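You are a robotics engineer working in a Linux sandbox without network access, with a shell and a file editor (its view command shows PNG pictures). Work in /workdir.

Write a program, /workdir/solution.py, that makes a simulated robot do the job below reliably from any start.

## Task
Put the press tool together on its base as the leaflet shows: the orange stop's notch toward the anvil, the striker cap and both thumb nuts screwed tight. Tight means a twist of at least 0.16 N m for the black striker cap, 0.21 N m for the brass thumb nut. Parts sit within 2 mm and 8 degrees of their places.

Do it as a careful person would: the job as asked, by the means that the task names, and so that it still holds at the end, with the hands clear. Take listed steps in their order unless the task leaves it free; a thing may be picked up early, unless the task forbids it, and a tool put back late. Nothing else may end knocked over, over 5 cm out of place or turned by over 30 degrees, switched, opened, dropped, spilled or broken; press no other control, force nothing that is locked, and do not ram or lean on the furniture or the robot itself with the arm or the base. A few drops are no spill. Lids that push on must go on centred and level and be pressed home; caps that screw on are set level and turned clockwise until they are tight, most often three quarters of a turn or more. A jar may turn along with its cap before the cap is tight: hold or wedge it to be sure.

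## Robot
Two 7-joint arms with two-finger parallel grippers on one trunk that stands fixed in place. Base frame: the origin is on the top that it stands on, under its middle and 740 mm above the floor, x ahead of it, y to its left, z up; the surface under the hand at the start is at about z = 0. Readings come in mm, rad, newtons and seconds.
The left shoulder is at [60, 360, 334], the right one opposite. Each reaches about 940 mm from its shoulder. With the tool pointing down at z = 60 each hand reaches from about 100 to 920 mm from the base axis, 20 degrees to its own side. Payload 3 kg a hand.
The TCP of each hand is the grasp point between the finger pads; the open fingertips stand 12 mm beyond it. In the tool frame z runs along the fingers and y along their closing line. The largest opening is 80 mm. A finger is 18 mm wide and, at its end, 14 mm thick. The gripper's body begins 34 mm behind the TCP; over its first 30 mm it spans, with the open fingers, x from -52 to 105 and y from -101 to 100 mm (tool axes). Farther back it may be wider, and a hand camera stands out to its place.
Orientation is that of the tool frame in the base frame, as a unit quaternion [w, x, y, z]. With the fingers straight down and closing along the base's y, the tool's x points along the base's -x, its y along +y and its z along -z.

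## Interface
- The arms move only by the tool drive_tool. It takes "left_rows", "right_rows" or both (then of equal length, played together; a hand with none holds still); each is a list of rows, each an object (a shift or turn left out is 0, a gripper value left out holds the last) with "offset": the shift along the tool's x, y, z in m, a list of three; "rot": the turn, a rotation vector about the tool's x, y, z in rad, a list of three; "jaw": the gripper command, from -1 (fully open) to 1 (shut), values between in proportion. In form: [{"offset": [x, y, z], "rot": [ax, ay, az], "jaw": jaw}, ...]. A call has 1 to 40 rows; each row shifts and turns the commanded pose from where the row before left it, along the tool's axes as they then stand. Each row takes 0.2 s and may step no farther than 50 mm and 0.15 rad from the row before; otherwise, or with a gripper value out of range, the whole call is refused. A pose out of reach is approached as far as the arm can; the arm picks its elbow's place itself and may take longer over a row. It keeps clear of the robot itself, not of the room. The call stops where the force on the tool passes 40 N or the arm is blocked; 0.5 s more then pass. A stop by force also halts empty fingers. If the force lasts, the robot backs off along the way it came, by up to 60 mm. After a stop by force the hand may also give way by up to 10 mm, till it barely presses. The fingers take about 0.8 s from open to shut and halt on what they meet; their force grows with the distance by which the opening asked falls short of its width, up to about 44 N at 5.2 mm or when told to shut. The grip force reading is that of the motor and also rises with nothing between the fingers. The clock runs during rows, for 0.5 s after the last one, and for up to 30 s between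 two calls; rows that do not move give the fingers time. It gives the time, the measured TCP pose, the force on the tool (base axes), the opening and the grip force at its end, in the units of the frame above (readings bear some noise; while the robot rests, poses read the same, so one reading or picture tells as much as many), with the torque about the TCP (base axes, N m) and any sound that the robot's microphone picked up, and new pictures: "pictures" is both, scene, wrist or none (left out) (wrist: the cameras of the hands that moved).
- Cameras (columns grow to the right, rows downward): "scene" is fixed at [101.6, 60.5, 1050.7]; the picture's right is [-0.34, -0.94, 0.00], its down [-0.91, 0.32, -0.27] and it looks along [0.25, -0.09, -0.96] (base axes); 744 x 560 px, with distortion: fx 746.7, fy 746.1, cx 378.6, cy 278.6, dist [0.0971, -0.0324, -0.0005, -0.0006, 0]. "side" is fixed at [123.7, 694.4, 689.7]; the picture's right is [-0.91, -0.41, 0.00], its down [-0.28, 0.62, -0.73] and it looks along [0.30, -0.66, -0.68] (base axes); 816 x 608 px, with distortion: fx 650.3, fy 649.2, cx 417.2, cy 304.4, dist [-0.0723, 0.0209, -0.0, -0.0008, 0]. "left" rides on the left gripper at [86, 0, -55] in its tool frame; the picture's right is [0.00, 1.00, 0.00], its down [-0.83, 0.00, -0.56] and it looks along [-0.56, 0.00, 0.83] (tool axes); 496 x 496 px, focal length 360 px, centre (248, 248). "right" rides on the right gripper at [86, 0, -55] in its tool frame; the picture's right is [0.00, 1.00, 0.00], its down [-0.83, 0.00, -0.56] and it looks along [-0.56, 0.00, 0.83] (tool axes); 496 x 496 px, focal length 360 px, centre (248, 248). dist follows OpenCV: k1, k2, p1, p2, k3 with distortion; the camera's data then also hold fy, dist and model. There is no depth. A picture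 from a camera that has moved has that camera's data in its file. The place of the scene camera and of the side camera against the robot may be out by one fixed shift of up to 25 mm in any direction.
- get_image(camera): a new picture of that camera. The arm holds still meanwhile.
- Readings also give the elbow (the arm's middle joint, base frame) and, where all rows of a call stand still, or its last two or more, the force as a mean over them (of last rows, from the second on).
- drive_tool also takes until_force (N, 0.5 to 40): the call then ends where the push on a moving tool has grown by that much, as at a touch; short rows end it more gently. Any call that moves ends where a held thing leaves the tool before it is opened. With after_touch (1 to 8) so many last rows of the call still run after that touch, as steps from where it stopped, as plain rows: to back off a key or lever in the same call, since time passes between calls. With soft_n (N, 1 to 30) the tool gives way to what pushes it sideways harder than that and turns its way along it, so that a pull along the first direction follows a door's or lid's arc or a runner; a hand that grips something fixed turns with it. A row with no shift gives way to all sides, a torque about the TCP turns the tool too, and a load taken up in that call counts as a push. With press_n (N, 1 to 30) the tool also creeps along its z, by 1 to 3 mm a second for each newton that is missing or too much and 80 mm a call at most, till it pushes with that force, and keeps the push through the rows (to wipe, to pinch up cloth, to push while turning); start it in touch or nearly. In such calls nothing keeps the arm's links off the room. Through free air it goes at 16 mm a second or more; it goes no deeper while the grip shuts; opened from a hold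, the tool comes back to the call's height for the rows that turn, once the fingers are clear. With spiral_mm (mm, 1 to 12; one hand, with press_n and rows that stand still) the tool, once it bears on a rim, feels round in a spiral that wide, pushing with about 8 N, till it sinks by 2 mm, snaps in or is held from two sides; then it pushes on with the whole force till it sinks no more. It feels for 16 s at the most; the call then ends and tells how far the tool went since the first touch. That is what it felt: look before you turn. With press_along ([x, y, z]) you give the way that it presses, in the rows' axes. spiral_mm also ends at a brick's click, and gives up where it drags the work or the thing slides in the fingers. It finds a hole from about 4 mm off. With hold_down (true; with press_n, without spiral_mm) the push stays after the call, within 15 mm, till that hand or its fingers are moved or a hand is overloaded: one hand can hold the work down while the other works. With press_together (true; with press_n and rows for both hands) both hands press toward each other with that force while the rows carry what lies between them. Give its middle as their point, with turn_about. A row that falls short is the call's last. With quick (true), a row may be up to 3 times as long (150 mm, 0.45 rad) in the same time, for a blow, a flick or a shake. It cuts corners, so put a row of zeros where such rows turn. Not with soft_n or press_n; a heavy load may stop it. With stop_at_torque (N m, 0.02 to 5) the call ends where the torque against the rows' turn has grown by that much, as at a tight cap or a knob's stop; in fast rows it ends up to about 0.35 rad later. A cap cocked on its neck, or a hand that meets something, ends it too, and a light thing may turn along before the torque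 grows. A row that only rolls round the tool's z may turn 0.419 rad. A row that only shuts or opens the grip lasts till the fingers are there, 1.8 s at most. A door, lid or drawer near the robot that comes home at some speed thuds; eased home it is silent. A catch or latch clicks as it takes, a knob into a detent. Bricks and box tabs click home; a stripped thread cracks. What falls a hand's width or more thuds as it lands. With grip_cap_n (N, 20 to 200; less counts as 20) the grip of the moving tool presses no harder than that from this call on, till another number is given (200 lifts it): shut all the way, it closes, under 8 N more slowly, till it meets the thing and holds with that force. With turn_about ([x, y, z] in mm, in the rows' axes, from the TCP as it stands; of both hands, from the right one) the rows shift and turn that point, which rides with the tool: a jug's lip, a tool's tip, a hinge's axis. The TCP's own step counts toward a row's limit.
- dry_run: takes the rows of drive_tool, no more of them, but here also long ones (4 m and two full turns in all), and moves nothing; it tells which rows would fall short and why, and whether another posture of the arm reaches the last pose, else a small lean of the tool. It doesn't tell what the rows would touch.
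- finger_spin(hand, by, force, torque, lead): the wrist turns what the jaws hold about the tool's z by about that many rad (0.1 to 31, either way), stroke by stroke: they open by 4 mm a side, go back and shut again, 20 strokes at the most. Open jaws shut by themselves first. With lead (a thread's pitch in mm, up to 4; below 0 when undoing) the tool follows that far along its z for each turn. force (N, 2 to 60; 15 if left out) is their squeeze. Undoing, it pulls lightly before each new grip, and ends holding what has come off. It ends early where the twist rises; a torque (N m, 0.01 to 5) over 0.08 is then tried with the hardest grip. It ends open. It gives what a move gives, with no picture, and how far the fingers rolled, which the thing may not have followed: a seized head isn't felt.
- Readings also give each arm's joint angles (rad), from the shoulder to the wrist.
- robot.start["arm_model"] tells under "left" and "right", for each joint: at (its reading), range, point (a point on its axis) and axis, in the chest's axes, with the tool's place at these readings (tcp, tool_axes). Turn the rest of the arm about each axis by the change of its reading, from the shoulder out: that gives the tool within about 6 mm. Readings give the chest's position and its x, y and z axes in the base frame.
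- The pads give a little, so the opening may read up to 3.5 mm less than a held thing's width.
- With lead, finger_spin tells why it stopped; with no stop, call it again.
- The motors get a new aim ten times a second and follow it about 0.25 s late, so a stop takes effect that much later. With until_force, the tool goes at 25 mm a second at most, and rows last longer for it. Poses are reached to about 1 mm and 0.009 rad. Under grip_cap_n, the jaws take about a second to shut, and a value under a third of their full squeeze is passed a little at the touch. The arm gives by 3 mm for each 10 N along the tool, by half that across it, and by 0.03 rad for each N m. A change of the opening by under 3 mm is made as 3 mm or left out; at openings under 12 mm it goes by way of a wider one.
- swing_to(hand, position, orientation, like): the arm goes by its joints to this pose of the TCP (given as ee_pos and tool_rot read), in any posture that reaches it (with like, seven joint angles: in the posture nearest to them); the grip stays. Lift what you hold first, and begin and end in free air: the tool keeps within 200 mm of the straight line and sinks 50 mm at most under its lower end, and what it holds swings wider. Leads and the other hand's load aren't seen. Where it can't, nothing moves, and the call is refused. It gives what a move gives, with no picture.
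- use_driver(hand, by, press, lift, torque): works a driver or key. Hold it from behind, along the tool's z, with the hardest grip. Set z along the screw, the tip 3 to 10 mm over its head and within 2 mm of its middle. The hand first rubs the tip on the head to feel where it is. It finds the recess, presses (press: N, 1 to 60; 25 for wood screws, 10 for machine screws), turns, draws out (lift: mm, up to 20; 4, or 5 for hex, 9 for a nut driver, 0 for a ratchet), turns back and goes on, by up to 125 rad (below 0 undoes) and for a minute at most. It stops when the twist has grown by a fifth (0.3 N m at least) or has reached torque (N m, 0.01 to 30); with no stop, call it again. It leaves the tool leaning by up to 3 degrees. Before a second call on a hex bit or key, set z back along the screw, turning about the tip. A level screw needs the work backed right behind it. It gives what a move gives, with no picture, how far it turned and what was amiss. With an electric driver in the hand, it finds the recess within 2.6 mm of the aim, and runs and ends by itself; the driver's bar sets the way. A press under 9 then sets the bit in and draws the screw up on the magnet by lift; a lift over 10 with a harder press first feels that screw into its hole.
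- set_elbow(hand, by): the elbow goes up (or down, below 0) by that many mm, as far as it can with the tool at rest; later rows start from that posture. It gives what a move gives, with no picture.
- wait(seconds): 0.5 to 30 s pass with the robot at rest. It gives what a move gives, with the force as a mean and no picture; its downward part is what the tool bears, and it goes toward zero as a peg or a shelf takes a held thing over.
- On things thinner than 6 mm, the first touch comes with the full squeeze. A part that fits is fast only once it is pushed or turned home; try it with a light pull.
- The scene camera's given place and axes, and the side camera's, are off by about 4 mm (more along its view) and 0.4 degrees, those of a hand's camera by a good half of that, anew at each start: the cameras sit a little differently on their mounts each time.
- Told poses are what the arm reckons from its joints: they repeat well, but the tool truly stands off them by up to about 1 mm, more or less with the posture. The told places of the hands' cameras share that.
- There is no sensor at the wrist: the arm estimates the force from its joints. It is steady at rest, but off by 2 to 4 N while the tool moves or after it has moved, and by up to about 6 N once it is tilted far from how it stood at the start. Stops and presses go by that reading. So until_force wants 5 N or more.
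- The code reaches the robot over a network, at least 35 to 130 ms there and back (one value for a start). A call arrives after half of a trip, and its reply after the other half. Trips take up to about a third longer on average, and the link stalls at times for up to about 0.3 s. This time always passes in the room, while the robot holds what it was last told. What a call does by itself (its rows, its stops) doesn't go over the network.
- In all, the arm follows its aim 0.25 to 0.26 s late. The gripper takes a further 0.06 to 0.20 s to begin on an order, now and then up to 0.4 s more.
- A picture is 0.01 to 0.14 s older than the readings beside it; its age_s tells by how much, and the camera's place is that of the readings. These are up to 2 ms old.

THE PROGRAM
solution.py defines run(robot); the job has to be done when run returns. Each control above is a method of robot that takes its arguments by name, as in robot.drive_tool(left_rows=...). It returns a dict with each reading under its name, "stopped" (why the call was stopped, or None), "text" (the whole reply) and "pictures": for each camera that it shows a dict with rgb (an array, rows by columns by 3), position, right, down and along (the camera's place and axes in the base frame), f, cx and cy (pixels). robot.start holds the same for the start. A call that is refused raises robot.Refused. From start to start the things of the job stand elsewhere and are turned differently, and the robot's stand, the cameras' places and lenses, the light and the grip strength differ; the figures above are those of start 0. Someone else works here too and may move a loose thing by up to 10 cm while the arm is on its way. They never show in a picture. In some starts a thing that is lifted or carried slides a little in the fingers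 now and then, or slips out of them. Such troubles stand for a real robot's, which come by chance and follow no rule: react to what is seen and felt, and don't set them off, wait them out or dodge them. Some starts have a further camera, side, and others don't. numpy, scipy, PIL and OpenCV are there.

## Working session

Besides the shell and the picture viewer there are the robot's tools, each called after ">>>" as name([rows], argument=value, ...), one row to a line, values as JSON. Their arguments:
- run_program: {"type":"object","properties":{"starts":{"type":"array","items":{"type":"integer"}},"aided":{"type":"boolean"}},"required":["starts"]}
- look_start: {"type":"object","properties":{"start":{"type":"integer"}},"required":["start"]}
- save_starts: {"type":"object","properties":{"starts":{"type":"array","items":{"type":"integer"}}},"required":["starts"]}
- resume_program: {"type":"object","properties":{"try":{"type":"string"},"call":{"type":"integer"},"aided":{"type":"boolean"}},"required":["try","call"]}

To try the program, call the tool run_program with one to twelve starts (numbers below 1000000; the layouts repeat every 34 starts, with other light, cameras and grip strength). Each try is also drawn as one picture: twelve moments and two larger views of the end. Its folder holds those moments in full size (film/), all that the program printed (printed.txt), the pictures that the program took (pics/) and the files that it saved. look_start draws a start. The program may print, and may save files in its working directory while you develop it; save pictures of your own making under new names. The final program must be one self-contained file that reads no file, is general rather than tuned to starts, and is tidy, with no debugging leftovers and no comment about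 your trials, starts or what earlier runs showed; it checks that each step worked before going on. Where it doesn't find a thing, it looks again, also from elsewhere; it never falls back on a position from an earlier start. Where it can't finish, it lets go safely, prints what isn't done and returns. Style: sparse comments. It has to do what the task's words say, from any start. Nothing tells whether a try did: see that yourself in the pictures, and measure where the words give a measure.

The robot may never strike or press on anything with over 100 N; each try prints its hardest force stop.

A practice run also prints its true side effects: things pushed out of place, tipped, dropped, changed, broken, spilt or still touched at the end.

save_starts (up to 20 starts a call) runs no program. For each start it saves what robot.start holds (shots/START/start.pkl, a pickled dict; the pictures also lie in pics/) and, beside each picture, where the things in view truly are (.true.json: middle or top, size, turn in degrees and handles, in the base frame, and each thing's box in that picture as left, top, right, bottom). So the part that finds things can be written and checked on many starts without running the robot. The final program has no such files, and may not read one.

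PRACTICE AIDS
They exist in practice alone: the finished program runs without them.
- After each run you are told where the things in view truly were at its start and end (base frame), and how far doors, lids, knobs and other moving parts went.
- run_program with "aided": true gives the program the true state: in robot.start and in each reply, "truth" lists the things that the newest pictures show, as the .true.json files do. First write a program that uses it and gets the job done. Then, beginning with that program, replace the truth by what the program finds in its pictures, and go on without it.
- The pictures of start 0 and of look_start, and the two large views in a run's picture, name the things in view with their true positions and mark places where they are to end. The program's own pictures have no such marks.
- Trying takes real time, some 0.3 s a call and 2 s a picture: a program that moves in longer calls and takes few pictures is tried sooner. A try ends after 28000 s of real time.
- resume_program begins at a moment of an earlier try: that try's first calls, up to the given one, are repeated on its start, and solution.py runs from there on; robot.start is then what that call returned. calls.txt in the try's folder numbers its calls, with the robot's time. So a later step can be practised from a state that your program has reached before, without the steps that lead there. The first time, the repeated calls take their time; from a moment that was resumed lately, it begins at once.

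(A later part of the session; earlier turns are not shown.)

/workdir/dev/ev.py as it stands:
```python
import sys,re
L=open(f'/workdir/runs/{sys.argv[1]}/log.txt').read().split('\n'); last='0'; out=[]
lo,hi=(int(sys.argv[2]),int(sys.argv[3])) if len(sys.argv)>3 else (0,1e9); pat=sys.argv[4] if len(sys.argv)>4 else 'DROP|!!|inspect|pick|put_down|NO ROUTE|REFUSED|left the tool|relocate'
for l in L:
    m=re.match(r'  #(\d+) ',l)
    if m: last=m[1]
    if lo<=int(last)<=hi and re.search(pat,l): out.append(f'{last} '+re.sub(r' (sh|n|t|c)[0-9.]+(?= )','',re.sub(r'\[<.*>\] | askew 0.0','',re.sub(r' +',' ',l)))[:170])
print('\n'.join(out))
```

```bash
cd /workdir; cat src/40_hand.py src/45_rig.py src/60_carry.py
```

```text
# ---------------------------------------------------------------- hands

CAMERA_MOUNT = Pose((86, 0, -55), rot_y(-np.arcsin(0.5623)) @ rot_z(np.pi / 2))
OPEN = 80.0
OPEN_PADS = Shape([], [stroke(*[(x, s * y, z) for x, y, z in line], step=0.7) for s in (1, -1) for line in (
    ((8.7, 43.5, 9.5), (8.7, 49, 9.5)), ((8.7, 49.4, 9), (8.7, 49.5, -3)), ((6, 49.3, -4.8), (-7.5, 49.3, -4.8)),
    ((-10.15, 49, -4.8), (-10.15, 41, -4.8)), ((-8.7, 40.15, -4), (-8.7, 40.15, 1)))])


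def finger_shape(gap):
    return Shape([Solid(half, (outer - inner) / 2, 0, z0, z1, y=s * (gap + inner + outer) / 2) for s in (1, -1)
                  for half, inner, outer, z0, z1 in ((9, 0, 15.5, -5, 12), (10, 9, 22, -14, -4), (10.5, 12, 27, -34, -13))])


class Links:
    """An arm as a chain of balls that hide things in pictures."""

    def __init__(self, balls):
        self.balls = balls

    def hides(self, points, eye):
        centres, length = self.balls[:, :3] - eye, np.linalg.norm(points - eye, axis=1, keepdims=True)
        along = (points - eye) / length @ centres.T
        return ((along > 0) & (along < length) & ((centres ** 2).sum(1) - along ** 2 < self.balls[:, 3] ** 2)).any(1)


class Hand:
    """One arm with its gripper and camera."""

    def __init__(self, rig, name):
        self.rig, self.name = rig, name
        self.arm = Arm(rig.reading["arm_model"][name], rig.reading["chest position"])
        self.aim = self.pose
        self.mount, self.mount_share = CAMERA_MOUNT, 0.5
        self.table = None
        self.load = None

    def read(self, key):
        return np.array(self.rig.reading[f"{self.name}_{key}"], float)

    @property
    def pose(self):
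        return Pose(self.read("ee_pos"), Rotation.from_quat(np.roll(self.read("tool_rot"), -1)).as_matrix())

    @property
    def q(self):
        return self.read("joint angles") * self.arm.signs

    @property
    def gap(self):
        return float(self.read("finger_gap"))

    def holds(self, width):
        return abs(self.gap + 1.5 - width) < 4.5 and self.read("grip_force") > 5

    def balls(self):
        return hand_balls(self.gap, self.load)

    def rows(self, start, poses, step):
        rows = []
        for goal in poses:
            length, angle = start.apart(goal)
            count = int(max(length / step, angle / 0.13)) + 1
            for i in range(count):
                a, b = start.toward(goal, i / count), start.toward(goal, (i + 1) / count)
                change = a.inverse() @ b
                rows.append({"offset": (change.pos / 1000).tolist(), "rot": to_rotvec(change.rot).tolist()})
            start = goal
        return rows

    def drive(self, rows, goal=None, **options):
        """Plays rows; returns why they stopped early, or None."""
        for first in range(0, len(rows), 40):
            stopped = self.rig.call("drive_tool", **{f"{self.name}_rows": rows[first:first + 40]}, **options)
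            if stopped:
                break
        if not stopped and goal and np.any(np.greater(goal.apart(self.pose), (7, 0.08))):
            stopped = "fell short"
        self.aim = self.pose if stopped or goal is None else goal
        return stopped

    def move(self, *poses, step=30.0, gap=None, **options):
        """Goes through poses on straight lines."""
        rows = self.rows(self.aim, poses, step)
        if gap is not None:
            rows[0]["jaw"] = 1 - gap / 40
        return self.drive(rows, poses[-1], **options)

    def must_move(self, *poses, **options):
        stopped = self.move(*poses, **options)
        if stopped:
            raise Trouble(f"the {self.name} hand did not get through: {stopped}")

    def shift(self, by, **options):
        return self.move(self.aim.moved(by), **options)

    def turn(self, angle, feed, **options):
        """Turns the tool clockwise about the plumb line through its TCP while lowering it."""
        down = -self.aim.rot[2]
        axis, most = (UP, 0.41) if down[2] > 0.998 else (down, 0.14)
        count = int(abs(angle) / most) + 1
        rows = [{"rot": (axis * angle / count).tolist(), "offset": (down * feed / count / 1000).tolist()}] * count
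        return self.drive(rows, Pose(self.aim.pos - feed * UP, self.aim.rot @ from_rotvec(axis * angle)), **options)

    def turn_back(self, pose):
        if self.turn(-to_rotvec(pose.rot @ self.aim.rot.T)[2], (self.aim.pos - pose.pos)[2]):
            raise Trouble(f"the {self.name} hand could not turn back")

    def settle(self, pose, point=(0, 0, 0)):
        """Corrects the aim until a point of the tool stands where the pose puts it."""
        for tolerance in (0.5, 0.7):
            now = self.pose
            miss, turn = pose(point) - now(point), to_rotvec(pose.rot @ now.rot.T)
            if np.linalg.norm(miss * (1, 1, 0.5)) < tolerance and np.linalg.norm(turn) < 0.012:
                break
            rot = from_rotvec(0.8 * turn) @ self.aim.rot
            self.must_move(Pose(self.aim(point) + 0.7 * miss - rot @ point, rot))

    def set_jaws(self, gap):
        for _ in range(3):
            if not self.drive([{"jaw": 1 - min(gap, OPEN) / 40}], self.aim):
                break

    def swing(self, q):
        pose = self.arm.tool(q)
        stopped = self.rig.call("swing_to", hand=self.name, position=pose.pos.tolist(), like=(q * self.arm.signs).tolist(),
                                orientation=np.roll(Rotation.from_matrix(pose.rot).as_quat(), 1).tolist())
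        self.aim = self.pose if stopped else pose
        return stopped

    def calibrate(self, data):
        """Finds where the camera sits from the dark outlines of the open pads."""
        grey = np.mean(data["rgb"], axis=2)
        around = np.concatenate([(8.7, y, 2) + grid(9, 1.0, np.eye(3)[1:]) for y in (45, -45)])
        levels = sample(cv2.blur(grey, (3, 3)), Picture(data, CAMERA_MOUNT).project(around))
        for dark in np.maximum(np.percentile(levels, (25, 40)), 5):
            outlines = Picture(dict(data, rgb=np.dstack([50 * np.clip(grey / dark, 1.2, 2.2)] * 3)), CAMERA_MOUNT)
            guess = slide(OPEN_PADS, Pose(), [outlines], grid(9.5, 0.7, np.eye(3)))
            fit = Fit(OPEN_PADS, guess, [outlines], freedoms(5 * np.eye(3)), (4, 3, 2.5))
            if fit.share > self.mount_share:
                self.mount, self.mount_share = CAMERA_MOUNT.moved(-fit.pose.pos), fit.share

    def picture(self, data=None):
        """A picture whose camera place follows from the tool's; `tool` holds the tool's pose."""
        data = data or self.rig.robot.get_image(camera=self.name)["pictures"][self.name]
        if self.gap > OPEN - 0.4 and self.mount_share < 0.93:
            self.calibrate(data)
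        tool = Pose(self.read("ee_pos"), told_place(data).rot @ CAMERA_MOUNT.rot.T)
        picture = Picture(data, tool @ self.mount, self.table)
        if picture.sees_table:
            self.table = picture.table
        picture.tool = tool
        robot = [Thing("fingers", tool, shape=finger_shape(self.gap))] + MAST
        for hand in self.rig.hands:
            links = body_balls(hand.arm, hand.q)
            robot += [Links(links[:FIRST_WRIST] if hand is self else links), arm_mount(hand.arm.shoulder, 0)]
        return picture.without(*robot)


class Leg:
    """Poses that a hand runs through with a given opening, and the pose of the part at the last of them.

    Once it is planned, `hand` is the hand and `q` its posture at the first pose.
    """

    def __init__(self, cost, poses, gap, part=None):
        self.cost, self.poses, self.gap, self.part = cost, poses, gap, part
        self.hand = self.q = None


def best_leg(planner, hand, options, limit=np.inf):
    """The cheapest of the legs that the arm can run, or None."""
    best = None
    least = {end: planner.least_cost(end, hand.q) for end in {option.poses[-1] for option in options}}
    for option in sorted(options, key=lambda leg: leg.cost + least[leg.poses[-1]]):
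        if option.cost + least[option.poses[-1]] + 0.2 >= limit:
            break
        found = planner.reach(option.poses, hand_balls(option.gap), hand.q, limit - option.cost)
        if found:
            best = copy.copy(option)
            best.cost, best.hand, best.q = found[0] + option.cost, hand, found[1]
            limit = best.cost
    return best


class Rig:
    """The robot, its latest readings and what it knows of the room."""

    def __init__(self, robot):
        self.robot, self.reading = robot, dict(robot.start)
        self.hands = [Hand(self, name) for name in ("left", "right")]
        self.room = Room()
        self.rng = np.random.default_rng(0)
        self.bumps = 0

    def call(self, control, **arguments):
        """Runs a control; returns why it was stopped or refused, or None."""
        try:
            reply = getattr(self.robot, control)(**arguments)
        except self.robot.Refused as refusal:
            return f"refused: {refusal}"
        self.reading.update(reply)
        return reply["stopped"]

    def other(self, hand):
        return self.hands[hand is self.hands[0]]

    def planner(self, hand, skip=(), as_it_stands=False):
        other = self.other(hand)
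        return Planner(hand.arm, self.room, other.arm, other.q if as_it_stands else None, skip)

    def make_way(self, hand, postures):
        """Parks the other arm, if need be, clear of the postures that this one is to take."""
        other = self.other(hand)
        wanted = np.concatenate([body_balls(hand.arm, q) for q in [hand.q] + list(postures)])

        def room_left(q):
            balls = body_balls(other.arm, q)[FIRST_UPPER + 3:]
            apart = np.linalg.norm(balls[:, None, :3] - wanted[:, :3], axis=-1) - balls[:, 3:] - wanted[:, 3]
            return min(apart.min(), 130)

        best = room_left(other.q) + 30
        if best < 130 or other.pose.pos[2] < 300:
            clear = self.planner(other).gap(np.array(PARKED), other.balls()) > 20
            for q in sorted(itertools.compress(PARKED, clear), key=lambda q: -room_left(q)):
                if (room_left(q) > best or other.pose.pos[2] < 300) and self.swing(other, q):
                    break

    def hop(self, hand, goal, halvings=3):
        """Swings straight to a posture, by halves where the robot refuses the whole; False if it doesn't get there."""
        half = (hand.q + goal) / 2
        stopped = hand.swing(goal)
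        if stopped and not stopped.startswith("refused"):
            self.bumps += 1
            raise (Trouble if self.bumps < 6 else Hopeless)(f"the {hand.name} arm was stopped on its way: {stopped}")
        return not stopped or halvings > 0 and all(self.hop(hand, q, halvings - 1) for q in (half, goal))

    def swing(self, hand, goal):
        """Takes an arm to a posture by a clear way; False if there is none."""
        for _ in range(4):
            if np.abs(hand.q - goal).max() < 0.03:
                return True
            route = self.planner(hand, as_it_stands=True).route(hand.q, goal, hand.balls(), self.rng)
            if route is None:
                break
            if hand.load:
                route = [q for a, b in zip([hand.q] + route, route) for q in hand.arm.hops(a, b)]
            for q in route:
                if not self.hop(hand, q) or q is not route[-1] and np.abs(hand.arm.balls(hand.q) - hand.arm.balls(q)).max() > 40:
                    break
            else:
                return True
        return False

    def go(self, hand, goal, later=()):
        self.make_way(hand, [goal, *later])
        if not self.swing(hand, goal):
            hand.arm.shunned = np.r_[hand.arm.shunned, [goal]]
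            raise Trouble(f"the {hand.name} arm finds no clear way")

    def look_at(self, target, distance, bearing=None, hands=None):
        """A list with a picture of a spot, looking along the bearing if an arm can; empty if no arm gets there."""
        options = []
        for lean, yaw in itertools.product((-0.3, 0.0), np.arange(12) * np.pi / 6):
            rot = rot_z(yaw) @ TOOL_DOWN @ rot_y(lean)
            tool = Pose(target - rot @ CAMERA_MOUNT(distance * UP), rot)
            options.append(Leg(0 if bearing is None else 1.5 * abs(wrap(yaw - bearing)), [tool], OPEN))
        legs = [best_leg(self.planner(hand), hand, options) for hand in hands or self.hands if not hand.load]
        for leg in sorted(filter(None, legs), key=lambda leg: leg.cost):
            self.make_way(leg.hand, [leg.q])
            if self.swing(leg.hand, leg.q):
                return [leg.hand.picture()]
        return []


# ---------------------------------------------------------------- grips and seats

def over_table(tool, balls):
    return (tool(balls[:, :3])[:, 2] - balls[:, 3]).min()


class Grip:
    """A way to hold a part that rests in a given lie, the fingertips reaching down to `floor`.

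    `tool` is the tool's pose in the part's frame; `lift` is how far over the table it has to let the part go.
    """

    def __init__(self, width, floor, lean=0.0, yaw=0.0, along=0.0, cost=0.0, askew=0.0, lie=0, rest=Pose()):
        height = floor + 12 * np.cos(lean) + 9 * abs(np.sin(lean))
        back = 4.0 * (lean > 0.8 and not lie)
        tool = Pose(rot=rot_x(askew)) @ flat_pose(along, 0, height, yaw) @ Pose((back, 0, 0), TOOL_DOWN @ rot_y(lean))
        self.tool, self.lift = rest.inverse() @ tool, 25 * abs(askew) + (1 - floor) * (floor < 0)
        self.fits = over_table(tool, HAND_BODY) + self.lift > 2.5
        self.width, self.askew, self.lie = width, askew, lie
        self.cost = cost + (1.0 + 1.5 * abs(lean) if lean else 0) + 6 * abs(askew)


ALL_LEANS = (0.0, 0.35, -0.3, 0.6, -0.45, 0.85, -0.56, 0.95, -0.7, 1.1)


def leaning(width, floor, **how):
    """A grip at each lean that keeps the hand off the table."""
    return [grip for grip in (Grip(width, floor, lean, **how) for lean in ALL_LEANS) if grip.fits]


def righting(kind, lie, width, floor, along):
    """Grips for a fallen part: steep ones by which the hand can tip it up, then others that only move it."""
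    grips = [Grip(width, floor, lean, yaw, along, 0.0 if steep else 6.0, lie=lie, rest=resting(kind, LIES[kind][lie]))
             for lean, yaw in itertools.product(ALL_LEANS, (0, np.pi)) for steep in [lean < -0.4 if yaw else lean > 0.8]
             if steep or abs(lean) < 0.4]
    return [grip for grip in grips if grip.fits]


GRIPS = {
    "anvil": leaning(30, 12),
    "dowel": leaning(8, 18),
    "stop": [grip for yaw in (np.pi / 2, -np.pi / 2) for grip in leaning(72, 2, yaw=yaw)]
    + [grip for yaw in (0, np.pi) for along in (24, -24) for grip in leaning(22, 2, yaw=yaw, along=along, cost=1.0)],
    "collar": leaning(26, 14),
    "stripper": [grip for along in (-2, 25, -25, 46, -46) for grip in leaning(36, 1, along=along, cost=abs(along) / 20)]
    + [grip for along in (64, -64) for floor, cost in ((-5, 3.3), (1, 6.0)) for grip in leaning(36, floor, along=along, cost=cost)],
    "spring": leaning(26, 20),
    "plate": [grip for along in (0, 25, -25, 46, -46) for grip in leaning(46, 2, along=along, cost=abs(along) / 15)]
    + [grip for k in range(6) for grip in leaning(27.6, 15, yaw=k * np.pi / 6, cost=4.0)[:6]],
    "punch": leaning(20, 57),
    "cap": leaning(38, 5),
    "nut": leaning(32, 6),
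}
# A plate that lies aslant leaves no room under its low side for a finger square to it.
ASKEW_GRIPS = [Grip(48, 1, lean, 0, along, abs(along) / 15, askew) for lean in ALL_LEANS[:3]
               for along in (0, 20, -20, 35, -35) for askew in (0.15, -0.15, 0.3, -0.3)]
RIGHTING_GRIPS = {row[:2]: righting(*row) for row in (
    ("anvil", 1, 30, 5.5, 12), ("anvil", 2, 30, 5.5, 5), ("dowel", 1, 8, 0.3, 11.5), ("stop", 1, 72, 5.5, 11),
    ("stop", 2, 72, 5.5, 11), ("collar", 1, 25, 5.2, 9), ("spring", 1, 25, 5.2, 11), ("punch", 1, 20, 3, 31),
    ("punch", 2, 12, 42, 9), ("cap", 1, 37, 8, 3), ("cap", 2, 38, 9, -1), ("cap", 3, 38, 12, 3),
    ("nut", 1, 31, 5.5, 9), ("nut", 2, 32, 2, 5))}


def grips_for(part):
    return RIGHTING_GRIPS[part.kind, part.lie] if part.lie else GRIPS[part.kind]


def equivalents(kind, pose):
    """The poses in which a part looks the same as in this one and a grip meets it the same way up."""
    if abs(pose.rot[2, 2]) < 0.7:
        end_for_end = Pose(SHAPES[kind].height * UP, rot_y(np.pi) if kind == "stop" else rot_x(np.pi))
        return [pose, pose @ end_for_end] if kind in ("dowel", "collar", "spring", "stop") else [pose]
    count = 24 if SHAPES[kind].round else 1 if kind == "stop" else 2
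    return [pose @ flat_pose(0, 0, 0, 2 * np.pi * k / count) for k in range(count)]


class Load(Thing):
    """A part in the fingers; its pose is in the tool's frame."""

    def __init__(self, kind, pose, grip):
        super().__init__(kind, pose)
        self.grip, self.width = grip, grip.width

    @property
    def ideal(self):
        return Load(self.kind, self.grip.tool.inverse(), self.grip)

    def as_planned(self):
        """The load as its grip would have it, unless it lies well off that."""
        return self.ideal if np.all(np.less(self.ideal.pose.apart(self.pose), (2.5, 0.05))) else self


class Seat:
    """Where a part belongs, in the base's frame.

    Its foot first meets the work at height `entry`; the fingers may let go `drops` above the seat.
    """

    def __init__(self, kind, x, y, z, entry, drops=(0,), torque=None):
        self.kind, self.pose, self.depth = kind, flat_pose(x, y, z), entry - z
        self.drops, self.torque = drops, torque
        self.part, self.tight = None, False

    @property
    def done(self):
        return bool(self.part) and (self.tight or not self.torque)

    @property
    def rest(self):
        """How far over the seat the part stays when it is let go."""
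        return self.drops[0] if self.torque else 0.0


def leaflet_seats():
    sides = (-1, 1)
    return [
        Seat("anvil", 0, 0, 14, BASE_TOP, (0, 2)),
        *(Seat("dowel", s * DOWEL_X, DOWEL_Y, 14, BASE_TOP) for s in sides),
        Seat("stop", 0, DOWEL_Y - 2, BASE_TOP, 48, (0, 2)),
        *(Seat("collar", s * POST_X, 0, BASE_TOP, POST_TOP, (41, 47)) for s in sides),
        Seat("stripper", 0, 0, 50, POST_TOP, (0, 10, 22, 34)),
        *(Seat("spring", s * POST_X, 0, 58, POST_TOP, (2, 8, 16)) for s in sides),
        Seat("plate", 0, 0, 90, POST_TOP),
        Seat("punch", 0, 0, 51.5, 110, (0, 4, 8, 12)),
        Seat("cap", 0, 0, 105, 119, (4,), 0.16),
        *(Seat("nut", s * POST_X, 0, 104, POST_TOP, (8.8,), 0.21) for s in sides),
    ]


HOVER = 18.0


def ways_in(tool, rise=5.0):
    """Extra costs and poses by which to come down to a tool pose, straight down for at least `rise`."""
    yield 0.0, [tool.moved(max(rise, 25) * UP - 35 * tool.rot[:, 2]), tool.moved(max(rise, 25) * UP), tool]
    yield 1.0, [tool.moved(max(rise, 28) * UP), tool]
    if rise <= 5:
        yield 2.0, [tool.moved(5 * UP - 45 * tool.rot[:, 2]), tool.moved(5 * UP), tool]


def plan_pick(rig, hand, part, grip, limit=np.inf):
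    rise = 25.0 if part.kind == "dowel" and not part.lie else 5.0
    if rig.room.of("base")[0].distance(np.r_[part.pose.pos[:2], BASE_TOP / 2]) < -10:
        rise = POST_TOP + 10 - part.pose.pos[2]
    options = [Leg(extra + cost, poses, min(grip.width + spare, OPEN), pose)
               for spare, extra in ((22, 0.0), (9, 1.0)) for pose in equivalents(part.kind, part.pose)
               for cost, poses in ways_in(pose @ grip.tool, rise)]
    return best_leg(rig.planner(hand, skip=[part]), hand, options, limit)


def plan_place(rig, hand, load, base, seat, skip=()):
    """The leg that brings a load down to its seat; a plate first stops aside, where it doesn't hide the base."""
    planner, gap, options = rig.planner(hand, skip), min(load.grip.width + 8, OPEN), []
    for drop, pose in itertools.product(seat.drops, equivalents(seat.kind, base.pose @ seat.pose)):
        tool, cost = pose @ load.pose.inverse(), 0.1 * (drop - seat.drops[0])
        poses = [tool.moved((seat.depth + HOVER) * UP), tool.moved(drop * UP)]
        sides = (1, -1) if seat.kind in PLATES else ()
        for aside in (poses[0].moved(105 * s * pose.rot[:, 1]) for s in sides):
            if planner.hand_gap(aside.pos[None], aside.rot[None], hand_balls(gap, load)) > 8:
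                options.append(Leg(cost, [aside] + poses, gap, pose))
        options.append(Leg(cost + 2.0 * bool(sides), poses, gap, pose))
    return best_leg(planner, hand, options)


def plan_rest(rig, hand, load, spot, skip=()):
    """The leg that sets a load down on a spot of the table, upright or else no worse than it lay.

    A stubby part that has to be stood up may be let go a little tipped, as it rocks upright by itself.
    """
    grip, gap = load.grip, min(load.grip.width + 14, OPEN)
    held = Pose(load.pose.pos, load.pose.rot @ rot_x(grip.askew / 2))
    for lie, tip in itertools.product(LIES[load.kind][:grip.lie + 1], (0, 0.1, -0.1, 0.2, -0.2, 0.3, -0.3)):
        if tip and lie[2, 2] == 1 and (not grip.lie or load.kind in ("dowel", "punch")):
            continue
        tool = resting(load.kind, lie @ from_rotvec(tip * held.rot[1])).moved(grip.lift * UP) @ held.inverse()
        if over_table(tool, HAND_BODY) > 2.4 and over_table(tool, finger_balls(gap)) > 0:
            options = [Leg(cost, poses, gap, place @ resting(load.kind, lie))
                       for place in (flat_pose(*spot, 0, k * np.pi / 6) for k in range(12))
                       for cost, poses in ways_in(place @ tool)]
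            return best_leg(rig.planner(hand, skip), hand, options)


def free_spots(room, radius, near, skip=()):
    """Spots of bare table with room for a part and the fingers, roomy ones near a place first."""
    spots = np.array([(x, y, 5.0) for x in range(200, 500, 25) for y in np.arange(room.right_wall + 130, 480, 25)])
    things = [t for t in room.things if t not in skip] + both_mounts(80.0)
    space = np.min([t.distance(spots) for t in things], axis=0) - radius
    merit = np.where(space > 22, np.minimum(space, 90) - 0.15 * np.linalg.norm(spots - near, axis=1), -np.inf)
    while merit.max() > -np.inf:
        spot = spots[merit.argmax()]
        merit[np.linalg.norm(spots - spot, axis=1) < 70] = -np.inf
        yield spot[:2]


def plan_turn(rig, part):
    """The leg that brings a hand down round a screwed part and turns it by one stroke, and that stroke."""
    upright, *leant = GRIPS[part.kind][:3]
    best, limit = None, np.inf
    for extra, grips, sweep in ((0, [upright], 2.4), (1.5, [upright], 1.2), (4, leant, 1.2), (6, [upright] + leant, 0.6)):
        options = [Leg(extra + cost, [tool.moved(height * UP), tool, pose @ flat_pose(0, 0, 0, -sweep) @ grip.tool], grip.width + 8)
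                   for grip in grips for pose in equivalents(part.kind, part.pose) for tool in [pose @ grip.tool]
                   for cost, height in ((0.0, 45), (1.0, 22))]
        for hand in rig.hands if extra + 1 < limit else ():
            leg = best_leg(rig.planner(hand, [part]), hand, options, limit)
            if leg:
                best, limit = (leg, sweep), leg.cost
    if not best:
        raise Trouble(f"no hand can turn the {part.kind}")
    return best
```

```bash
cd /workdir; cat dev/tw.py dev/m.py dev/drop.py dev/log.py; python3 dev/ev.py 027_start79 55 110 | cut -c1-190 | head -90
```

```text
# true worlds for offline checks
import sys; sys.path.insert(0,'/workdir/dev')
from sol import *
from truth import things
import pickle
np.set_printoptions(precision=2,suppress=True,linewidth=200)
KIND={'press tool base':'base','brass anvil':'anvil','steel dowel':'dowel','orange back stop':'stop','black stop collar':'collar','blue die spring':'spring','silver stripper plate':'stripper','red top plate':'plate','steel punch':'punch','black striker cap':'cap','brass thumb nut':'nut','wooden pin block':'block','wooden plate rest':'rack','press tool leaflet':'leaflet'}
def true_things(T):
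    out=[]
    for t in T:
        k=KIND.get(t['name'])
        if not k: continue
        x,y,z=t['centre'];a=np.radians(t['yaw'])
        if k=='leaflet': P=flat_pose(x,y,0,a)@Pose((0,-96.5,0),rot_x(LEAFLET_LEAN))
        else: P=flat_pose(x,y,z-t['size'][2]/2,a)
        out.append(Thing(k,P,10 if k=='leaflet' else 1))
    return out
def start(s): return pickle.load(open(f'/workdir/shots/{s}/start.pkl','rb'))
WALL={0:-540,1:-540,2:-1040,3:-540,4:-590,5:-540,6:-640,7:-540,8:-540,9:-540,10:-540,11:-1040,12:-640,13:-640,14:-940,15:-1040,16:-740,17:-640,18:-540,19:-740,20:-540,21:-740,22:-540,23:-540,24:-640,25:-740,26:-540,27:-590,28:-540,29:-740,30:-840,31:-640,32:-640,33:-640}
LEAF={2:(610,-380),3:(610,20),8:(610,0),11:(630,-410),14:(610,-350),15:(640,-460),18:(620,0),26:(610,20),32:(610,0)}
def true_room(s):
    r=Room(); r.right_wall=WALL[s]+5; r.back_wall=690 if s in(4,13,27,28) else 740
    T=things(s)
    if s in LEAF: T.append({'name':'press tool leaflet','centre':[*LEAF[s],133],'yaw':-90})
    r.things=true_things(T); return r
import glob, os
class FakeRobot:
    class Refused(Exception): pass
    def __init__(s,start): s.start=start
_S0=None
def rec(path):
    global _S0
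    _S0=_S0 or start(0)
    c,p,reading,truth=pickle.load(open(path,'rb')); p['rgb']=cv2.imdecode(p['rgb'],1)
    reading=dict(reading,arm_model=_S0['arm_model'])
    return c,p,reading,truth
def draw(pic,things,others=(),scale=1,col=(0,255,255),im=None):
    if im is None: im=cv2.resize(np.ascontiguousarray(pic.rgb[:,:,::-1]),None,fx=scale,fy=scale,interpolation=cv2.INTER_CUBIC)
    for t in things:
        blockers=pic.blockers; pic.blockers=[b for b in blockers if b is not t]
        _,px,n=pic.edges_of(t.shape,t.pose,[o for o in others if o is not t]); pic.blockers=blockers
        for u in (px+.5)*scale-.5: im[int(round(u[1])),int(round(u[0]))]=col
    return im
def pictures(run,only=None):
    """a rig and the recorded hand pictures of a run, calibrated"""
    if not run.startswith('/'): run='/workdir/runs/'+run
    out=[]; rig=None
    for f in sorted(glob.glob(run+'/rec/*.pkl')):
        if rig and only is not None and int(os.path.basename(f)[:4]) not in only: continue
        c,p,reading,truth=rec(f)
        if c not in('left','right'): continue
        if rig is None:
            rig=Rig(FakeRobot(dict(reading,left_finger_gap=80,right_finger_gap=80)))
            for h in rig.hands:
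                h.calibrate(dict(p,rgb=cv2.imread(f'{run}/pics/000_{h.name}.png')[:,:,::-1]))
            if only is not None and int(os.path.basename(f)[:4]) not in only: continue
        rig.reading=reading; h=rig.hands[c=='right']
        pic=h.picture(p); pic.rgb=p['rgb']; pic.truth=true_things(truth or []); pic.raw=truth; pic.name=run[-10:]+'/'+os.path.basename(f)[:-4]; pic.gap=h.gap; pic.grip=reading[c+'_grip_force']; pic.hand=h
        out.append(pic)
    return rig,out
def all_truth(pics):
    out=[]
    for p in pics:
        for t in p.raw or []:
            if not any(o['name']==t['name'] and np.linalg.norm(np.subtract(o['centre'],t['centre']))<3 for o in out): out.append(t)
    return out
def tile(ims,cols,path='/workdir/view/a.png'):
    h=max(i.shape[0] for i in ims); w=max(i.shape[1] for i in ims)
    ims=[cv2.copyMakeBorder(i if i.ndim==3 else np.dstack([i]*3),0,h-i.shape[0],0,w-i.shape[1],0) for i in ims]
    while len(ims)%cols: ims.append(ims[0]*0)
    cv2.imwrite(path,np.vstack([np.hstack(ims[i:i+cols]) for i in range(0,len(ims),cols)]))
import json
def fit_dims(make,D,obs,iters=4,fixed=(),reach=3):
    """obs: list of [picture,pose,free,others]; returns dims"""
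    from scipy.spatial import cKDTree
    D=dict(D); keys=[k for k in D if k not in fixed]
    for it in range(iters):
        sh=make(**D); H=np.eye(len(keys))*1.0; g=np.zeros(len(keys)); shares=[]
        alt=[make(**dict(D,**{k:D[k]+.3})) for k in keys]
        for a in alt: a.step=.3
        for o in obs:
            pic,P0,free,others=o[:4]
            f=Fit(sh,P0,[pic],free,others,reaches=(6,4,3,2.5)); shares.append(f.share); o[4:]=[f]
            pts,px,n=pic.edges_of(sh,f.pose,others)
            if len(pts)<15: continue
            off,w=pic.find_edges(px,n,reach); w=w/(1+(off/(1.5 if it<2 else .7))**2)**2
            slope=np.stack([((pic.project(pts+.1*e)-px)*n).sum(1)*10 for e in np.eye(3)],1)
            Jp=np.c_[slope,np.cross(pts-f.pose(sh.height/2*UP),slope)]@free
            Jd=[]
            for a in alt:
                _,px2,n2=pic.edges_of(a,f.pose)
                d,i=cKDTree(np.c_[px2,8*np.abs(n2)]).query(np.c_[px,8*np.abs(n)])
                v=((px2[i]-px)*n2[i]).sum(1)*np.sign((n*n2[i]).sum(1))/.3
                Jd.append(np.where((d<6)&(np.abs(v)<8),v,0))
            Jd=np.array(Jd).T
            A=Jp.T@(Jp*w[:,None])+np.eye(Jp.shape[1])*4; B=Jp.T@(Jd*w[:,None])
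            st=np.linalg.pinv(free)@np.r_[f.pose(sh.height/2*UP)-P0(sh.height/2*UP),to_rotvec(f.pose.rot@P0.rot.T)]
            H+=Jd.T@(Jd*w[:,None])-B.T@np.linalg.solve(A,B); g+=Jd.T@(w*off)-B.T@np.linalg.solve(A,Jp.T@(w*off)-4*st)
        d=np.linalg.solve(H+3*np.eye(len(keys)),g)
        for k,v in zip(keys,d): D[k]+=float(np.clip(v,-1.5,1.5))
        print('share',np.percentile(shares,[0,25,50,100]))
    print({k:round(v,2) for k,v in D.items()})
    return D
import sys; sys.path.insert(0,'/workdir/dev')
import pickle,cv2,numpy as np,glob
run,cols,scale=sys.argv[1],int(sys.argv[2]),float(sys.argv[3]); ims=[]
for n in sys.argv[4:]:
    f=glob.glob(f'/workdir/runs/{run}/rec/{int(n):04d}_*')[0]
    im=cv2.imdecode(pickle.load(open(f,'rb'))[1]['rgb'],1)[:,:,::-1].copy()
    im=cv2.resize(im,None,fx=scale*496/im.shape[1],fy=scale*496/im.shape[0],interpolation=cv2.INTER_CUBIC if scale>1 else cv2.INTER_AREA); cv2.putText(im,n,(5,16),0,.5,(0,0,255),1); ims.append(im)
while len(ims)%cols: ims.append(ims[0]*0)
cv2.imwrite('/workdir/view/a.png',np.vstack([np.hstack(ims[i:i+cols]) for i in range(0,len(ims),cols)]))
_deliver = Job.deliver
_DROPPED = collections.Counter()
def _deliver2(job, hand, seat):
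    rig = job.rig; load = hand.load
    rng = np.random.default_rng(int(abs(hand.pose.pos[0]) * 10))
    if not _DROPPED[seat] and load.kind not in ('plate', 'stripper') and load.kind == seat.kind and not load.grip.lie:
        _DROPPED[seat] += 1
        leg = next(filter(None, (plan_rest(rig, hand, load, s) for s in itertools.islice(free_spots(job.room, 60, vec(380, 0, 0)), 4))), None)
        if leg:
            rig.go(hand, leg.q)
            low = leg.poses[-1]; tilt = 0 if load.kind == 'dowel' else 1.25 if load.kind in ('nut', 'cap', 'stop', 'anvil') else 0.9
            for sign, dz in itertools.product((1, -1), (45, 60, 80)):
                goal = Pose(low.pos + dz * UP, low.rot @ rot_y(sign * tilt - np.arcsin(low.rot[2, 0])))
                ok = best_leg(rig.planner(hand), hand, [Leg(0, [goal], OPEN)])
                if ok and rig.swing(hand, ok.q): break
            hand.set_jaws(OPEN); hand.set_jaws(0); log('DROP', load.kind, hand.pose.pos)
            raise Trouble('dropped on purpose')
    return _deliver(job, hand, seat)
Job.deliver = _deliver2


# ---- development logging
import pickle as _pk, time as _tm, os as _os, sys as _sys, traceback as _tb
_LOG = open('log.txt', 'w', buffering=1)
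np.set_printoptions(precision=1, suppress=True, linewidth=200)
def log(*a): print(*a, file=_LOG)
_KIND={'press tool base':'base','brass anvil':'anvil','steel dowel':'dowel','orange back stop':'stop','black stop collar':'collar','blue die spring':'spring','silver stripper plate':'stripper','red top plate':'plate','steel punch':'punch','black striker cap':'cap','brass thumb nut':'nut','wooden pin block':'block','wooden plate rest':'rack','press tool leaflet':'leaflet'}
class Spy:
    truth = None
    def __init__(s, robot):
        s._r = robot; s.start = robot.start; s.Refused = robot.Refused; s.n = 0; s.last = robot.start; s.job = None
        _os.makedirs('rec', exist_ok=True)
    def __getattr__(s, name):
        f = getattr(s._r, name)
        def g(**kw):
            s.n += 1
            try: r = f(**kw)
            except s.Refused as e:
                log(f'  #{s.n} REFUSED', name, e, np.array(kw.get('position', 0)), np.round(kw.get('like', 0), 2).tolist()); raise
            if name == 'get_image':
                Spy.truth = r.get('truth')
                c = kw['camera']
                p = dict(r['pictures'][c]); p['rgb'] = cv2.imencode('.png', p['rgb'])[1]
                state = s.job and {'things': [(t.kind, t.pose.pos, t.pose.rot) for t in s.job.room.things], 'loads': {h.name: (h.load.kind, h.load.pose.pos, h.load.pose.rot) for h in s.job.rig.hands if h.load}}
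                _pk.dump((c, p, dict({k: v for k, v in s.last.items() if k not in ('pictures', 'text', 'truth', 'arm_model')}, state=state), r.get('truth')), open(f'rec/{s.n:04d}_{c}.pkl', 'wb'))
                log(f'  #{s.n} pic {c}')
            else:
                s.last = r
                h = kw.get('hand') or ('left' if 'left_rows' in kw else 'right')
                o = {k: (round(v, 2) if isinstance(v, float) else v) for k, v in kw.items() if k not in ('hand', 'left_rows', 'right_rows', 'position', 'orientation', 'like', 'press_along')}
                extra = (r['stopped'] or '').split('): ')[-1][:60]
                heard = [l for l in r.get('text', '').split('\n') if 'sound' in l or 'micro' in l or 'hear' in l]
                log(f"  #{s.n} t{r['time']} {name[:5]} {h[0]}", np.array(r[h + '_ee_pos']), 'F', np.array(r[h + '_ft_force']), 'Tz', r[h + '_torque'][2], 'gap', r[h + '_finger_gap'], r[h + '_grip_force'], o or '', extra or '', heard or '')
            return r
        return g
def _vs_truth(kind, middle):
    T = [t for t in Spy.truth or [] if _KIND.get(t['name']) == kind]
    if not T: return ''
    t = min(T, key=lambda t: np.linalg.norm(middle - t['centre']))
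    return f"err {middle - t['centre']} true tilt {t.get('tilt')}"
def _show(x):
    if isinstance(x, Sighting): return f'<{x.kind} {x.middle} tilt {np.degrees(x.pose.tilt):.0f} s{x.score:.2f} sh{x.fit.share:.2f} n{x.fit.count} t{x.tinted:.2f} c{x.crowded:.2f} {_vs_truth(x.kind, x.middle)}>'
    if isinstance(x, Thing): return f'<{x.kind} {x.pose.pos}' + (f' lie {x.lie}' if x.kind in LIES and x.lie else '') + '>'
    if isinstance(x, Seat): return f'seat:{x.kind}'
    if isinstance(x, Hand): return x.name
    if isinstance(x, Leg): return f'leg({x.hand.name} {x.cost:.1f} gap {x.gap})'
    if isinstance(x, Grip): return f'grip({x.width} {x.cost:.1f} askew {x.askew} lie {x.lie})'
    if isinstance(x, (list, tuple)): return '[' + ' '.join(filter(None, map(_show, x))) + ']'
    if isinstance(x, (Picture, Pose)): return ''
    return f'{x:.2f}' if isinstance(x, float) else str(x)
_DEPTH = [0]
_SEEN = []
def _wrap(cls, name, before=True, seen=False):
    f = getattr(cls, name)
    def g(self, *a, **k):
        if before: log('>', name, *map(_show, a))
        t = _tm.process_time(); del _SEEN[:]
        r = f(self, *a, **k)
        if not before: log('<', name, '->', _show(r), *(map(_show, sorted(_SEEN, key=lambda s: -s.score)[:2]) if seen else ()), '%.1fs' % (_tm.process_time() - t))
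        return r
    setattr(cls, name, g)
for _n in ('recover', 'pick', 'put_down', 'set_aside', 'deliver', 'tighten', 'find_near', 'find_lost', 'relocate_base', 'finish', 'search'): _wrap(Job, _n)
for _n in ('find_base', 'find_part', 'find_load', 'height_over_seat'): _wrap(Job, _n, False, True)
_insp = Job.inspect
def _insp2(self, part):
    t = _tm.process_time(); del _SEEN[:]; _insp(self, part); s = [x for x in _SEEN if x.pose is part.pose]
    log('< inspect', _show(part), _show(s[-1:]), 'kept' if part in self.room.things else 'DROPPED', '%.1fs' % (_tm.process_time() - t))
Job.inspect = _insp2
_hs = held_sighting
def held_sighting(load, picture):
    r = _hs(load, picture); T = [t for t in Spy.truth or [] if _KIND.get(t['name']) == load.kind]
    if T:
        t = min(T, key=lambda t: np.linalg.norm(picture.tool.pos - t['centre'])); c = picture.tool.inverse()(t['centre'])
        log('< HELD', load.kind, 'true-grasp', c - load.grip.tool.inverse()(load.shape.height / 2 * UP), 'tilt', t.get('tilt'), 'seen-true', picture.tool.inverse()(r.middle) - c, 'tilt %.0f sh %.2f' % (np.degrees(r.pose.tilt), r.fit.share))
    del _SEEN[:]
    return r
for _n in ('direct_pick', 'insert', 'twist_borne', 'measure'): _wrap(Job, _n, False)
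_si = Sighting.__init__
def _si2(self, *a, **k): _si(self, *a, **k); _SEEN.append(self)
Sighting.__init__ = _si2
_inv = inventory
def inventory(room, pictures, wanted):
    old = list(room.things); w = dict(wanted); t = _tm.process_time(); _inv(room, pictures, wanted); del _SEEN[:]
    log('< inventory', w if len(w) < 8 else '', 'missing', dict(+wanted), room.right_wall, room.back_wall, '%.1fs' % (_tm.process_time() - t))
    for t in room.things:
        if t not in old: log('    ', _show(t))
_clutter = clutter
def clutter(room, pictures):
    r = _clutter(room, pictures); log('< clutter', [(t.pose.pos[:2].round().tolist(), t.shape.solids[0].half[:2].round().tolist()) for t in r]); return r
_gone = Job.gone
def _gone2(self, pictures):
    r = _gone(self, pictures)
    if r: log('< GONE', _show(r))
    return r
Job.gone = _gone2
_ji = Job.__init__
def _ji2(self, rig): _ji(self, rig); rig.robot.job = self
Job.__init__ = _ji2
_print = print
def print(*a, **k):
    if not k: _print('!!', *a, file=_LOG)
    if isinstance(_sys.exception(), ValueError): _print('!! VALUEERROR', _tb.format_exc(), file=_LOG)
    if k or 'trying' not in str(a[0]): _print(*a, **k)
_run = run
def run(robot):
    try: _run(Spy(robot))
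    except Exception:
        log('!! CRASH', _tb.format_exc()); raise
    log('cpu', _tm.process_time())
_route = Planner.route
def _route2(self, start, goal, balls, rng):
    t = _tm.process_time(); r = _route(self, start, goal, balls, rng)
    if r is None:
        q = np.array([start, goal]); pl, ro = self.arm.frames(q)
        log('< NO ROUTE', start.round(2).tolist(), goal.round(2).tolist(), pl[:, 6].round().tolist(), 'arm', self.arm_gap(q), 'hand', self.hand_gap(pl[:, 6], ro[:, 6], balls), '%.1fs' % (_tm.process_time() - t))
    return r
Planner.route = _route2
55 < direct_pick -> [leg(right 1.4 gap 30) grip(8 1.5 lie 0) leg(right 0.8 gap 16)] 1.1s
55 > pick <dowel [ 338.6 -677.2 23. ] tilt 0 s0.57 err [-0.4 -0.2 0. ] true tilt 0> leg(right 1.4 gap 30) grip(8 1.5 lie 0) leg(right 0.8 gap 16)
66  #66 drive r [ 348.4 -684.7 96.1] F [-0.2 -0.2 -0.2] Tz -0.04 gap 0.0 17.6 the held thing left the tool; the commanded pose is now the 
66 !! the dowel is not in the fingers; trying again
82 < inspect <dowel [ 288.6 -504.3 3.9] tilt 90 s0.57 err [-59.4 179.7 -33.1] true tilt 0> [] DROPPED 1.1s
90 < inspect <dowel [ 292.2 -475.4 27.9] tilt 90 s0.42 err [-55.8 208.6 -9.1] true tilt 0> [] DROPPED 4.2s
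102 < inspect <dowel [ 533.1 -538.9 3.9] tilt 90 s0.64 err [185.1 145.1 -33.1] true tilt 0> kept 1.0s
102 < direct_pick -> None 0.3s
102 < direct_pick -> [leg(right 1.2 gap 30) grip(8 0.0 lie 0) leg(right 2.4 gap 16)] 0.4s
102 > pick <dowel [ 342.3 -714.9 23. ] tilt 0 s0.53 err [0.3 2.1 0. ] true tilt 0> leg(right 1.2 gap 30) grip(8 0.0 lie 0) leg(right 2.4 gap 16)
```

```bash
cd /workdir; grep -n "" runs/027_start79/log.txt | sed -n '95,175p' | cut -c1-200; ls runs/027_start79/rec | head -50 | tr '\n' ' '
```

```text
95:  #56 t122.9 drive r [ 338.3 -435.7   65.6] F [-0.5 -0.5  0.2] Tz -0.26 gap 30.4 0.1   
96:  #57 t124.3 swing r [ 338.8 -435.5  118.1] F [-1.4 -1.5 -1.4] Tz -0.04 gap 30.4 0.0   
97:  #58 t128.7 swing r [ 449.8 -411.6  128. ] F [-0.8 -0.2 -0.4] Tz -0.05 gap 30.4 0.0   
98:  #59 t131.0 swing r [ 347.3 -684.9   96.3] F [ 0.  -1.  -0.4] Tz 0.07 gap 30.4 0.0   
99:  #60 pic right
100:< find_part -> True <dowel [ 339.4 -676.7   23. ] tilt 0 s0.00 sh0.71 n41 t0.21 c0.40 err [0.4 0.3 0. ] true tilt 0> 0.1s
101:  #61 t132.7 drive r [ 339.8 -677.    63.2] F [-0.5 -0.6  1. ] Tz -0.04 gap 30.4 0.0   
102:  #62 t134.3 drive r [ 339.6 -676.5   38.1] F [-0.9  0.2  1. ] Tz -0.07 gap 30.4 0.0 {'until_force': 12}  
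103:  #63 pic right
104:< find_part -> True <dowel [ 337.8 -675.5   23. ] tilt 0 s0.51 sh0.66 n47 t0.63 c0.35 err [-1.2  1.5  0. ] true tilt 0> 0.1s
105:  #64 t135.4 drive r [ 338.3 -676.    38.1] F [ 0.  -2.4 -0.7] Tz 0.02 gap 30.4 0.1   
106:  #65 t136.6 drive r [ 338.3 -675.9   38.1] F [ 0.  -2.3 -0.6] Tz 0.02 gap 7.3 23.9   
107:  #66 t138.0 drive r [ 348.4 -684.7   96.1] F [-0.2 -0.2 -0.2] Tz -0.04 gap 0.0 17.6  the held thing left the tool; the commanded pose is now the  
108:!! the dowel is not in the fingers; trying again
109:> recover seat:dowel
110:  #67 t139.6 wait r [ 348.5 -684.7   96.2] F [-0.1 -0.2 -0.2] Tz -0.04 gap 0.0 17.9 {'seconds': 1.0}  
111:  #68 t140.4 drive r [ 348.5 -684.7   96.2] F [-0.2 -0.2 -0.2] Tz -0.05 gap 0.0 18.2   
112:  #69 t142.8 drive r [ 348.4 -684.1  141.2] F [-0.5 -0.2  0.3] Tz -0.12 gap 0.0 17.8 {'until_force': 20}  
113:  #70 t144.5 drive r [ 348.5 -684.2  141.1] F [-0.5 -0.3  0.3] Tz -0.13 gap 79.9 0.1   
114:> find_lost dowel
115:  #71 t146.8 swing r [ 348.2 -545.9  275.5] F [-0.6 -1.3 -0.7] Tz -0.04 gap 79.9 0.0   
116:  #72 pic right
117:> search []
118:< inventory {'dowel': 1} missing {'dowel': 1} -1039.3 740.0 0.2s
119:  #73 t152.5 swing r [ 528.3 -359.9  625.6] F [-0.2 -0.6 -0.9] Tz -0.22 gap 79.9 0.1   
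120:  #74 t155.4 swing l [ 427.  -235.4  228.7] F [ 1.1  0.8 -0.2] Tz 0.02 gap 79.9 0.1   
121:  #75 t157.4 swing l [ 352.5 -392.6  157.7] F [ 1.4  0.3 -0.2] Tz -0.14 gap 79.9 0.1   
122:  #76 pic left
123:  #77 t159.2 swing l [ 408.4 -313.7  190.6] F [ 1.1 -0.6 -1.1] Tz -0.05 gap 79.9 0.0   
124:  #78 t162.6 swing l [528.7 359.2 625.9] F [1.3 1.  0.1] Tz -0.09 gap 79.9 0.1   
125:  #79 t167.0 swing r [ 288.6 -632.4  157.6] F [-0.3  0.2  0.1] Tz -0.1 gap 79.9 0.0   
126:  #80 pic right
127:  #81 t169.4 swing r [ 399.5 -567.9  157.8] F [-0.4 -2.1 -0.9] Tz 0.03 gap 79.9 0.0   
128:  #82 pic right
129:< inspect <dowel [ 288.6 -504.3    3.9] tilt 90 s0.57 sh0.89 n35 t1.00 c0.02 err [-59.4 179.7 -33.1] true tilt 0> [] DROPPED 1.1s
130:< inventory {'dowel': 1} missing {'dowel': 1} -1039.3 740.0 0.3s
131:  #83 t173.8 swing r [ 292.  -603.9  181.6] F [-1.5 -0.9  0.6] Tz -0.04 gap 79.9 0.0   
132:  #84 pic right
133:  #85 t177.3 swing r [ 403.2 -411.4  181.5] F [-0.1  0.   0.7] Tz -0.08 gap 79.9 0.1   
134:  #86 pic right
135:  #87 t183.0 swing r [ 528.6 -360.6  625.9] F [-0.3  0.  -0.6] Tz -0.17 gap 79.9 0.0   
136:  #88 t186.0 swing l [ 401.3 -241.3  249.4] F [ 0.6  0.3 -0.9] Tz 0.09 gap 79.9 0.0   
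137:  #89 t187.5 swing l [ 292.3 -347.8  181.6] F [ 1.2  0.6 -0.5] Tz -0.01 gap 79.9 0.1   
138:  #90 pic left
139:< inspect <dowel [ 292.2 -475.4   27.9] tilt 90 s0.42 sh0.42 n64 t1.00 c0.50 err [-55.8 208.6  -9.1] true tilt 0> [] DROPPED 4.2s
140:< inventory {'dowel': 1} missing {'dowel': 1} -1039.3 740.0 0.2s
141:  #91 t194.2 swing l [ 535.7 -190.6  237.9] F [-0.3 -0.5 -1.2] Tz 0.19 gap 79.9 0.1   
142:  #92 t196.7 swing l [528.1 360.4 625.7] F [ 1.  -0.4 -2.3] Tz 0.0 gap 79.9 0.0   
143:  #93 t202.0 swing r [ 533.8 -791.9  222.3] F [-1.   0.   0.1] Tz -0.04 gap 79.9 0.0   
144:  #94 pic right
145:> search []
146:< inventory {'dowel': 1} missing {'dowel': 1} -1039.3 740.0 0.4s
147:  #95 t210.4 swing r [ 381.4 -764.5  194.2] F [-0.9 -0.8 -1.2] Tz 0.03 gap 79.9 0.1   
148:  #96 t212.0 swing r [ 494.6 -610.   188.6] F [-0.8 -1.1  0.2] Tz -0.18 gap 79.9 0.1   
149:  #97 pic right
150:  #98 t217.0 swing r [ 533.5 -466.9  240.7] F [ 0.4 -0.8  0.4] Tz -0.18 gap 79.9 0.0   
151:  #99 t218.2 swing r [ 533.  -467.1  188.2] F [0.2 0.5 0. ] Tz -0.19 gap 79.9 0.1   
152:  #100 pic right
153:  #101 t220.8 swing r [ 465.9 -505.6  188.9] F [ 1.8 -0.2 -1.1] Tz -0.1 gap 79.9 0.2   
154:  #102 pic right
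155:< inspect <dowel [ 533.1 -538.9    3.9] tilt 90 s0.64 sh0.93 n29 t0.98 c0.05 err [185.1 145.1 -33.1] true tilt 0> [<dowel [ 533.1 -538.9    3.9] tilt 90 s0.68 sh0.68 n123 t0.99 c0.36 err [185.1 14
156:< direct_pick -> None 0.3s
157:< direct_pick -> [leg(right 1.2 gap 30) grip(8 0.0 askew 0.0 lie 0) leg(right 2.4 gap 16)] 0.4s
158:> pick <dowel [ 342.3 -714.9   23. ] tilt 0 s0.53 sh0.53 n120 t0.82 c0.40 err [0.3 2.1 0. ] true tilt 0> leg(right 1.2 gap 30) grip(8 0.0 askew 0.0 lie 0) leg(right 2.4 gap 16)
159:  #103 t223.4 drive r [ 466.  -505.6  188.7] F [ 1.8 -0.3 -1. ] Tz -0.1 gap 29.7 0.1   
160:  #104 t226.0 swing r [ 343.2 -714.8   96.4] F [ 0.  -0.6  1. ] Tz -0.08 gap 29.7 0.0   
161:  #105 pic right
162:< find_part -> True <dowel [ 341.3 -715.9   23. ] tilt 0 s0.72 sh0.72 n47 t1.00 c0.39 err [-0.7  1.1  0. ] true tilt 0> 0.1s
163:  #106 t228.5 drive r [ 341.4 -715.5   60.8] F [-1.1  0.2 -1.1] Tz -0.13 gap 29.7 0.1   
164:  #107 t230.1 drive r [ 341.3 -715.7   36. ] F [-0.5 -1.   1.2] Tz -0.18 gap 29.7 0.1 {'until_force': 12}  
165:  #108 pic right
166:< find_part -> True <dowel [ 341.8 -715.9   23. ] tilt 0 s0.67 sh0.67 n54 t1.00 c0.25 err [-0.2  1.1  0. ] true tilt 0> 0.1s
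167:  #109 t231.6 drive r [ 341.3 -715.7   36.1] F [-0.6 -1.   1.2] Tz -0.18 gap 7.3 24.1   
168:  #110 t232.8 drive r [ 341.4 -716.1   96.1] F [-1.  -0.8 -0.9] Tz -0.17 gap 7.3 23.8   
169:> deliver right seat:dowel
170:  #111 t234.5 swing r [ 398.4 -557.7  119.3] F [-0.8 -1.6  0.1] Tz -0.15 gap 7.3 24.2   
171:  #112 t236.1 swing r [ 382.6 -411.7  129.9] F [-0.3 -0.3 -0.9] Tz -0.09 gap 7.3 24.5   
172:  #113 t237.3 swing r [ 373.3 -410.4   71.8] F [-0.1  0.   0.7] Tz -0.01 gap 7.3 23.6   
173:  #114 pic right
174:< HELD dowel true-grasp [-1.7  0.3 -0.2] tilt 1 seen-true [ 1.  -0.3  0.4] tilt 1 sh 0.75
175:< find_load -> None 0.0s
0005_right.pkl 0007_right.pkl 0009_right.pkl 0011_right.pkl 0013_right.pkl 0015_right.pkl 0018_right.pkl 0020_right.pkl 0022_right.pkl 0025_left.pkl 0027_left.pkl 0029_right.pkl 0032_left.pkl 0034_left.pkl 0036_left.pkl 0041_right.pkl 0044_right.pkl 0049_right.pkl 0051_right.pkl 0055_right.pkl 0060_right.pkl 0063_right.pkl 0072_right.pkl 0076_left.pkl 0080_right.pkl 0082_right.pkl 0084_right.pkl 0086_right.pkl 0090_left.pkl 0094_right.pkl 0097_right.pkl 0100_right.pkl 0102_right.pkl 0105_right.pkl 0108_right.pkl 0114_right.pkl 0116_right.pkl 0120_right.pkl 0122_right.pkl 0124_right.pkl 0127_right.pkl 0129_right.pkl 0131_right.pkl 0133_right.pkl 0135_right.pkl 0139_left.pkl 0143_right.pkl 0146_right.pkl 0148_right.pkl 0151_left.pkl 
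```

```bash
cd /workdir; python3 dev/m.py 027_start79 3 1 60 63 72 94 105 100
```

```text
(no output)
```

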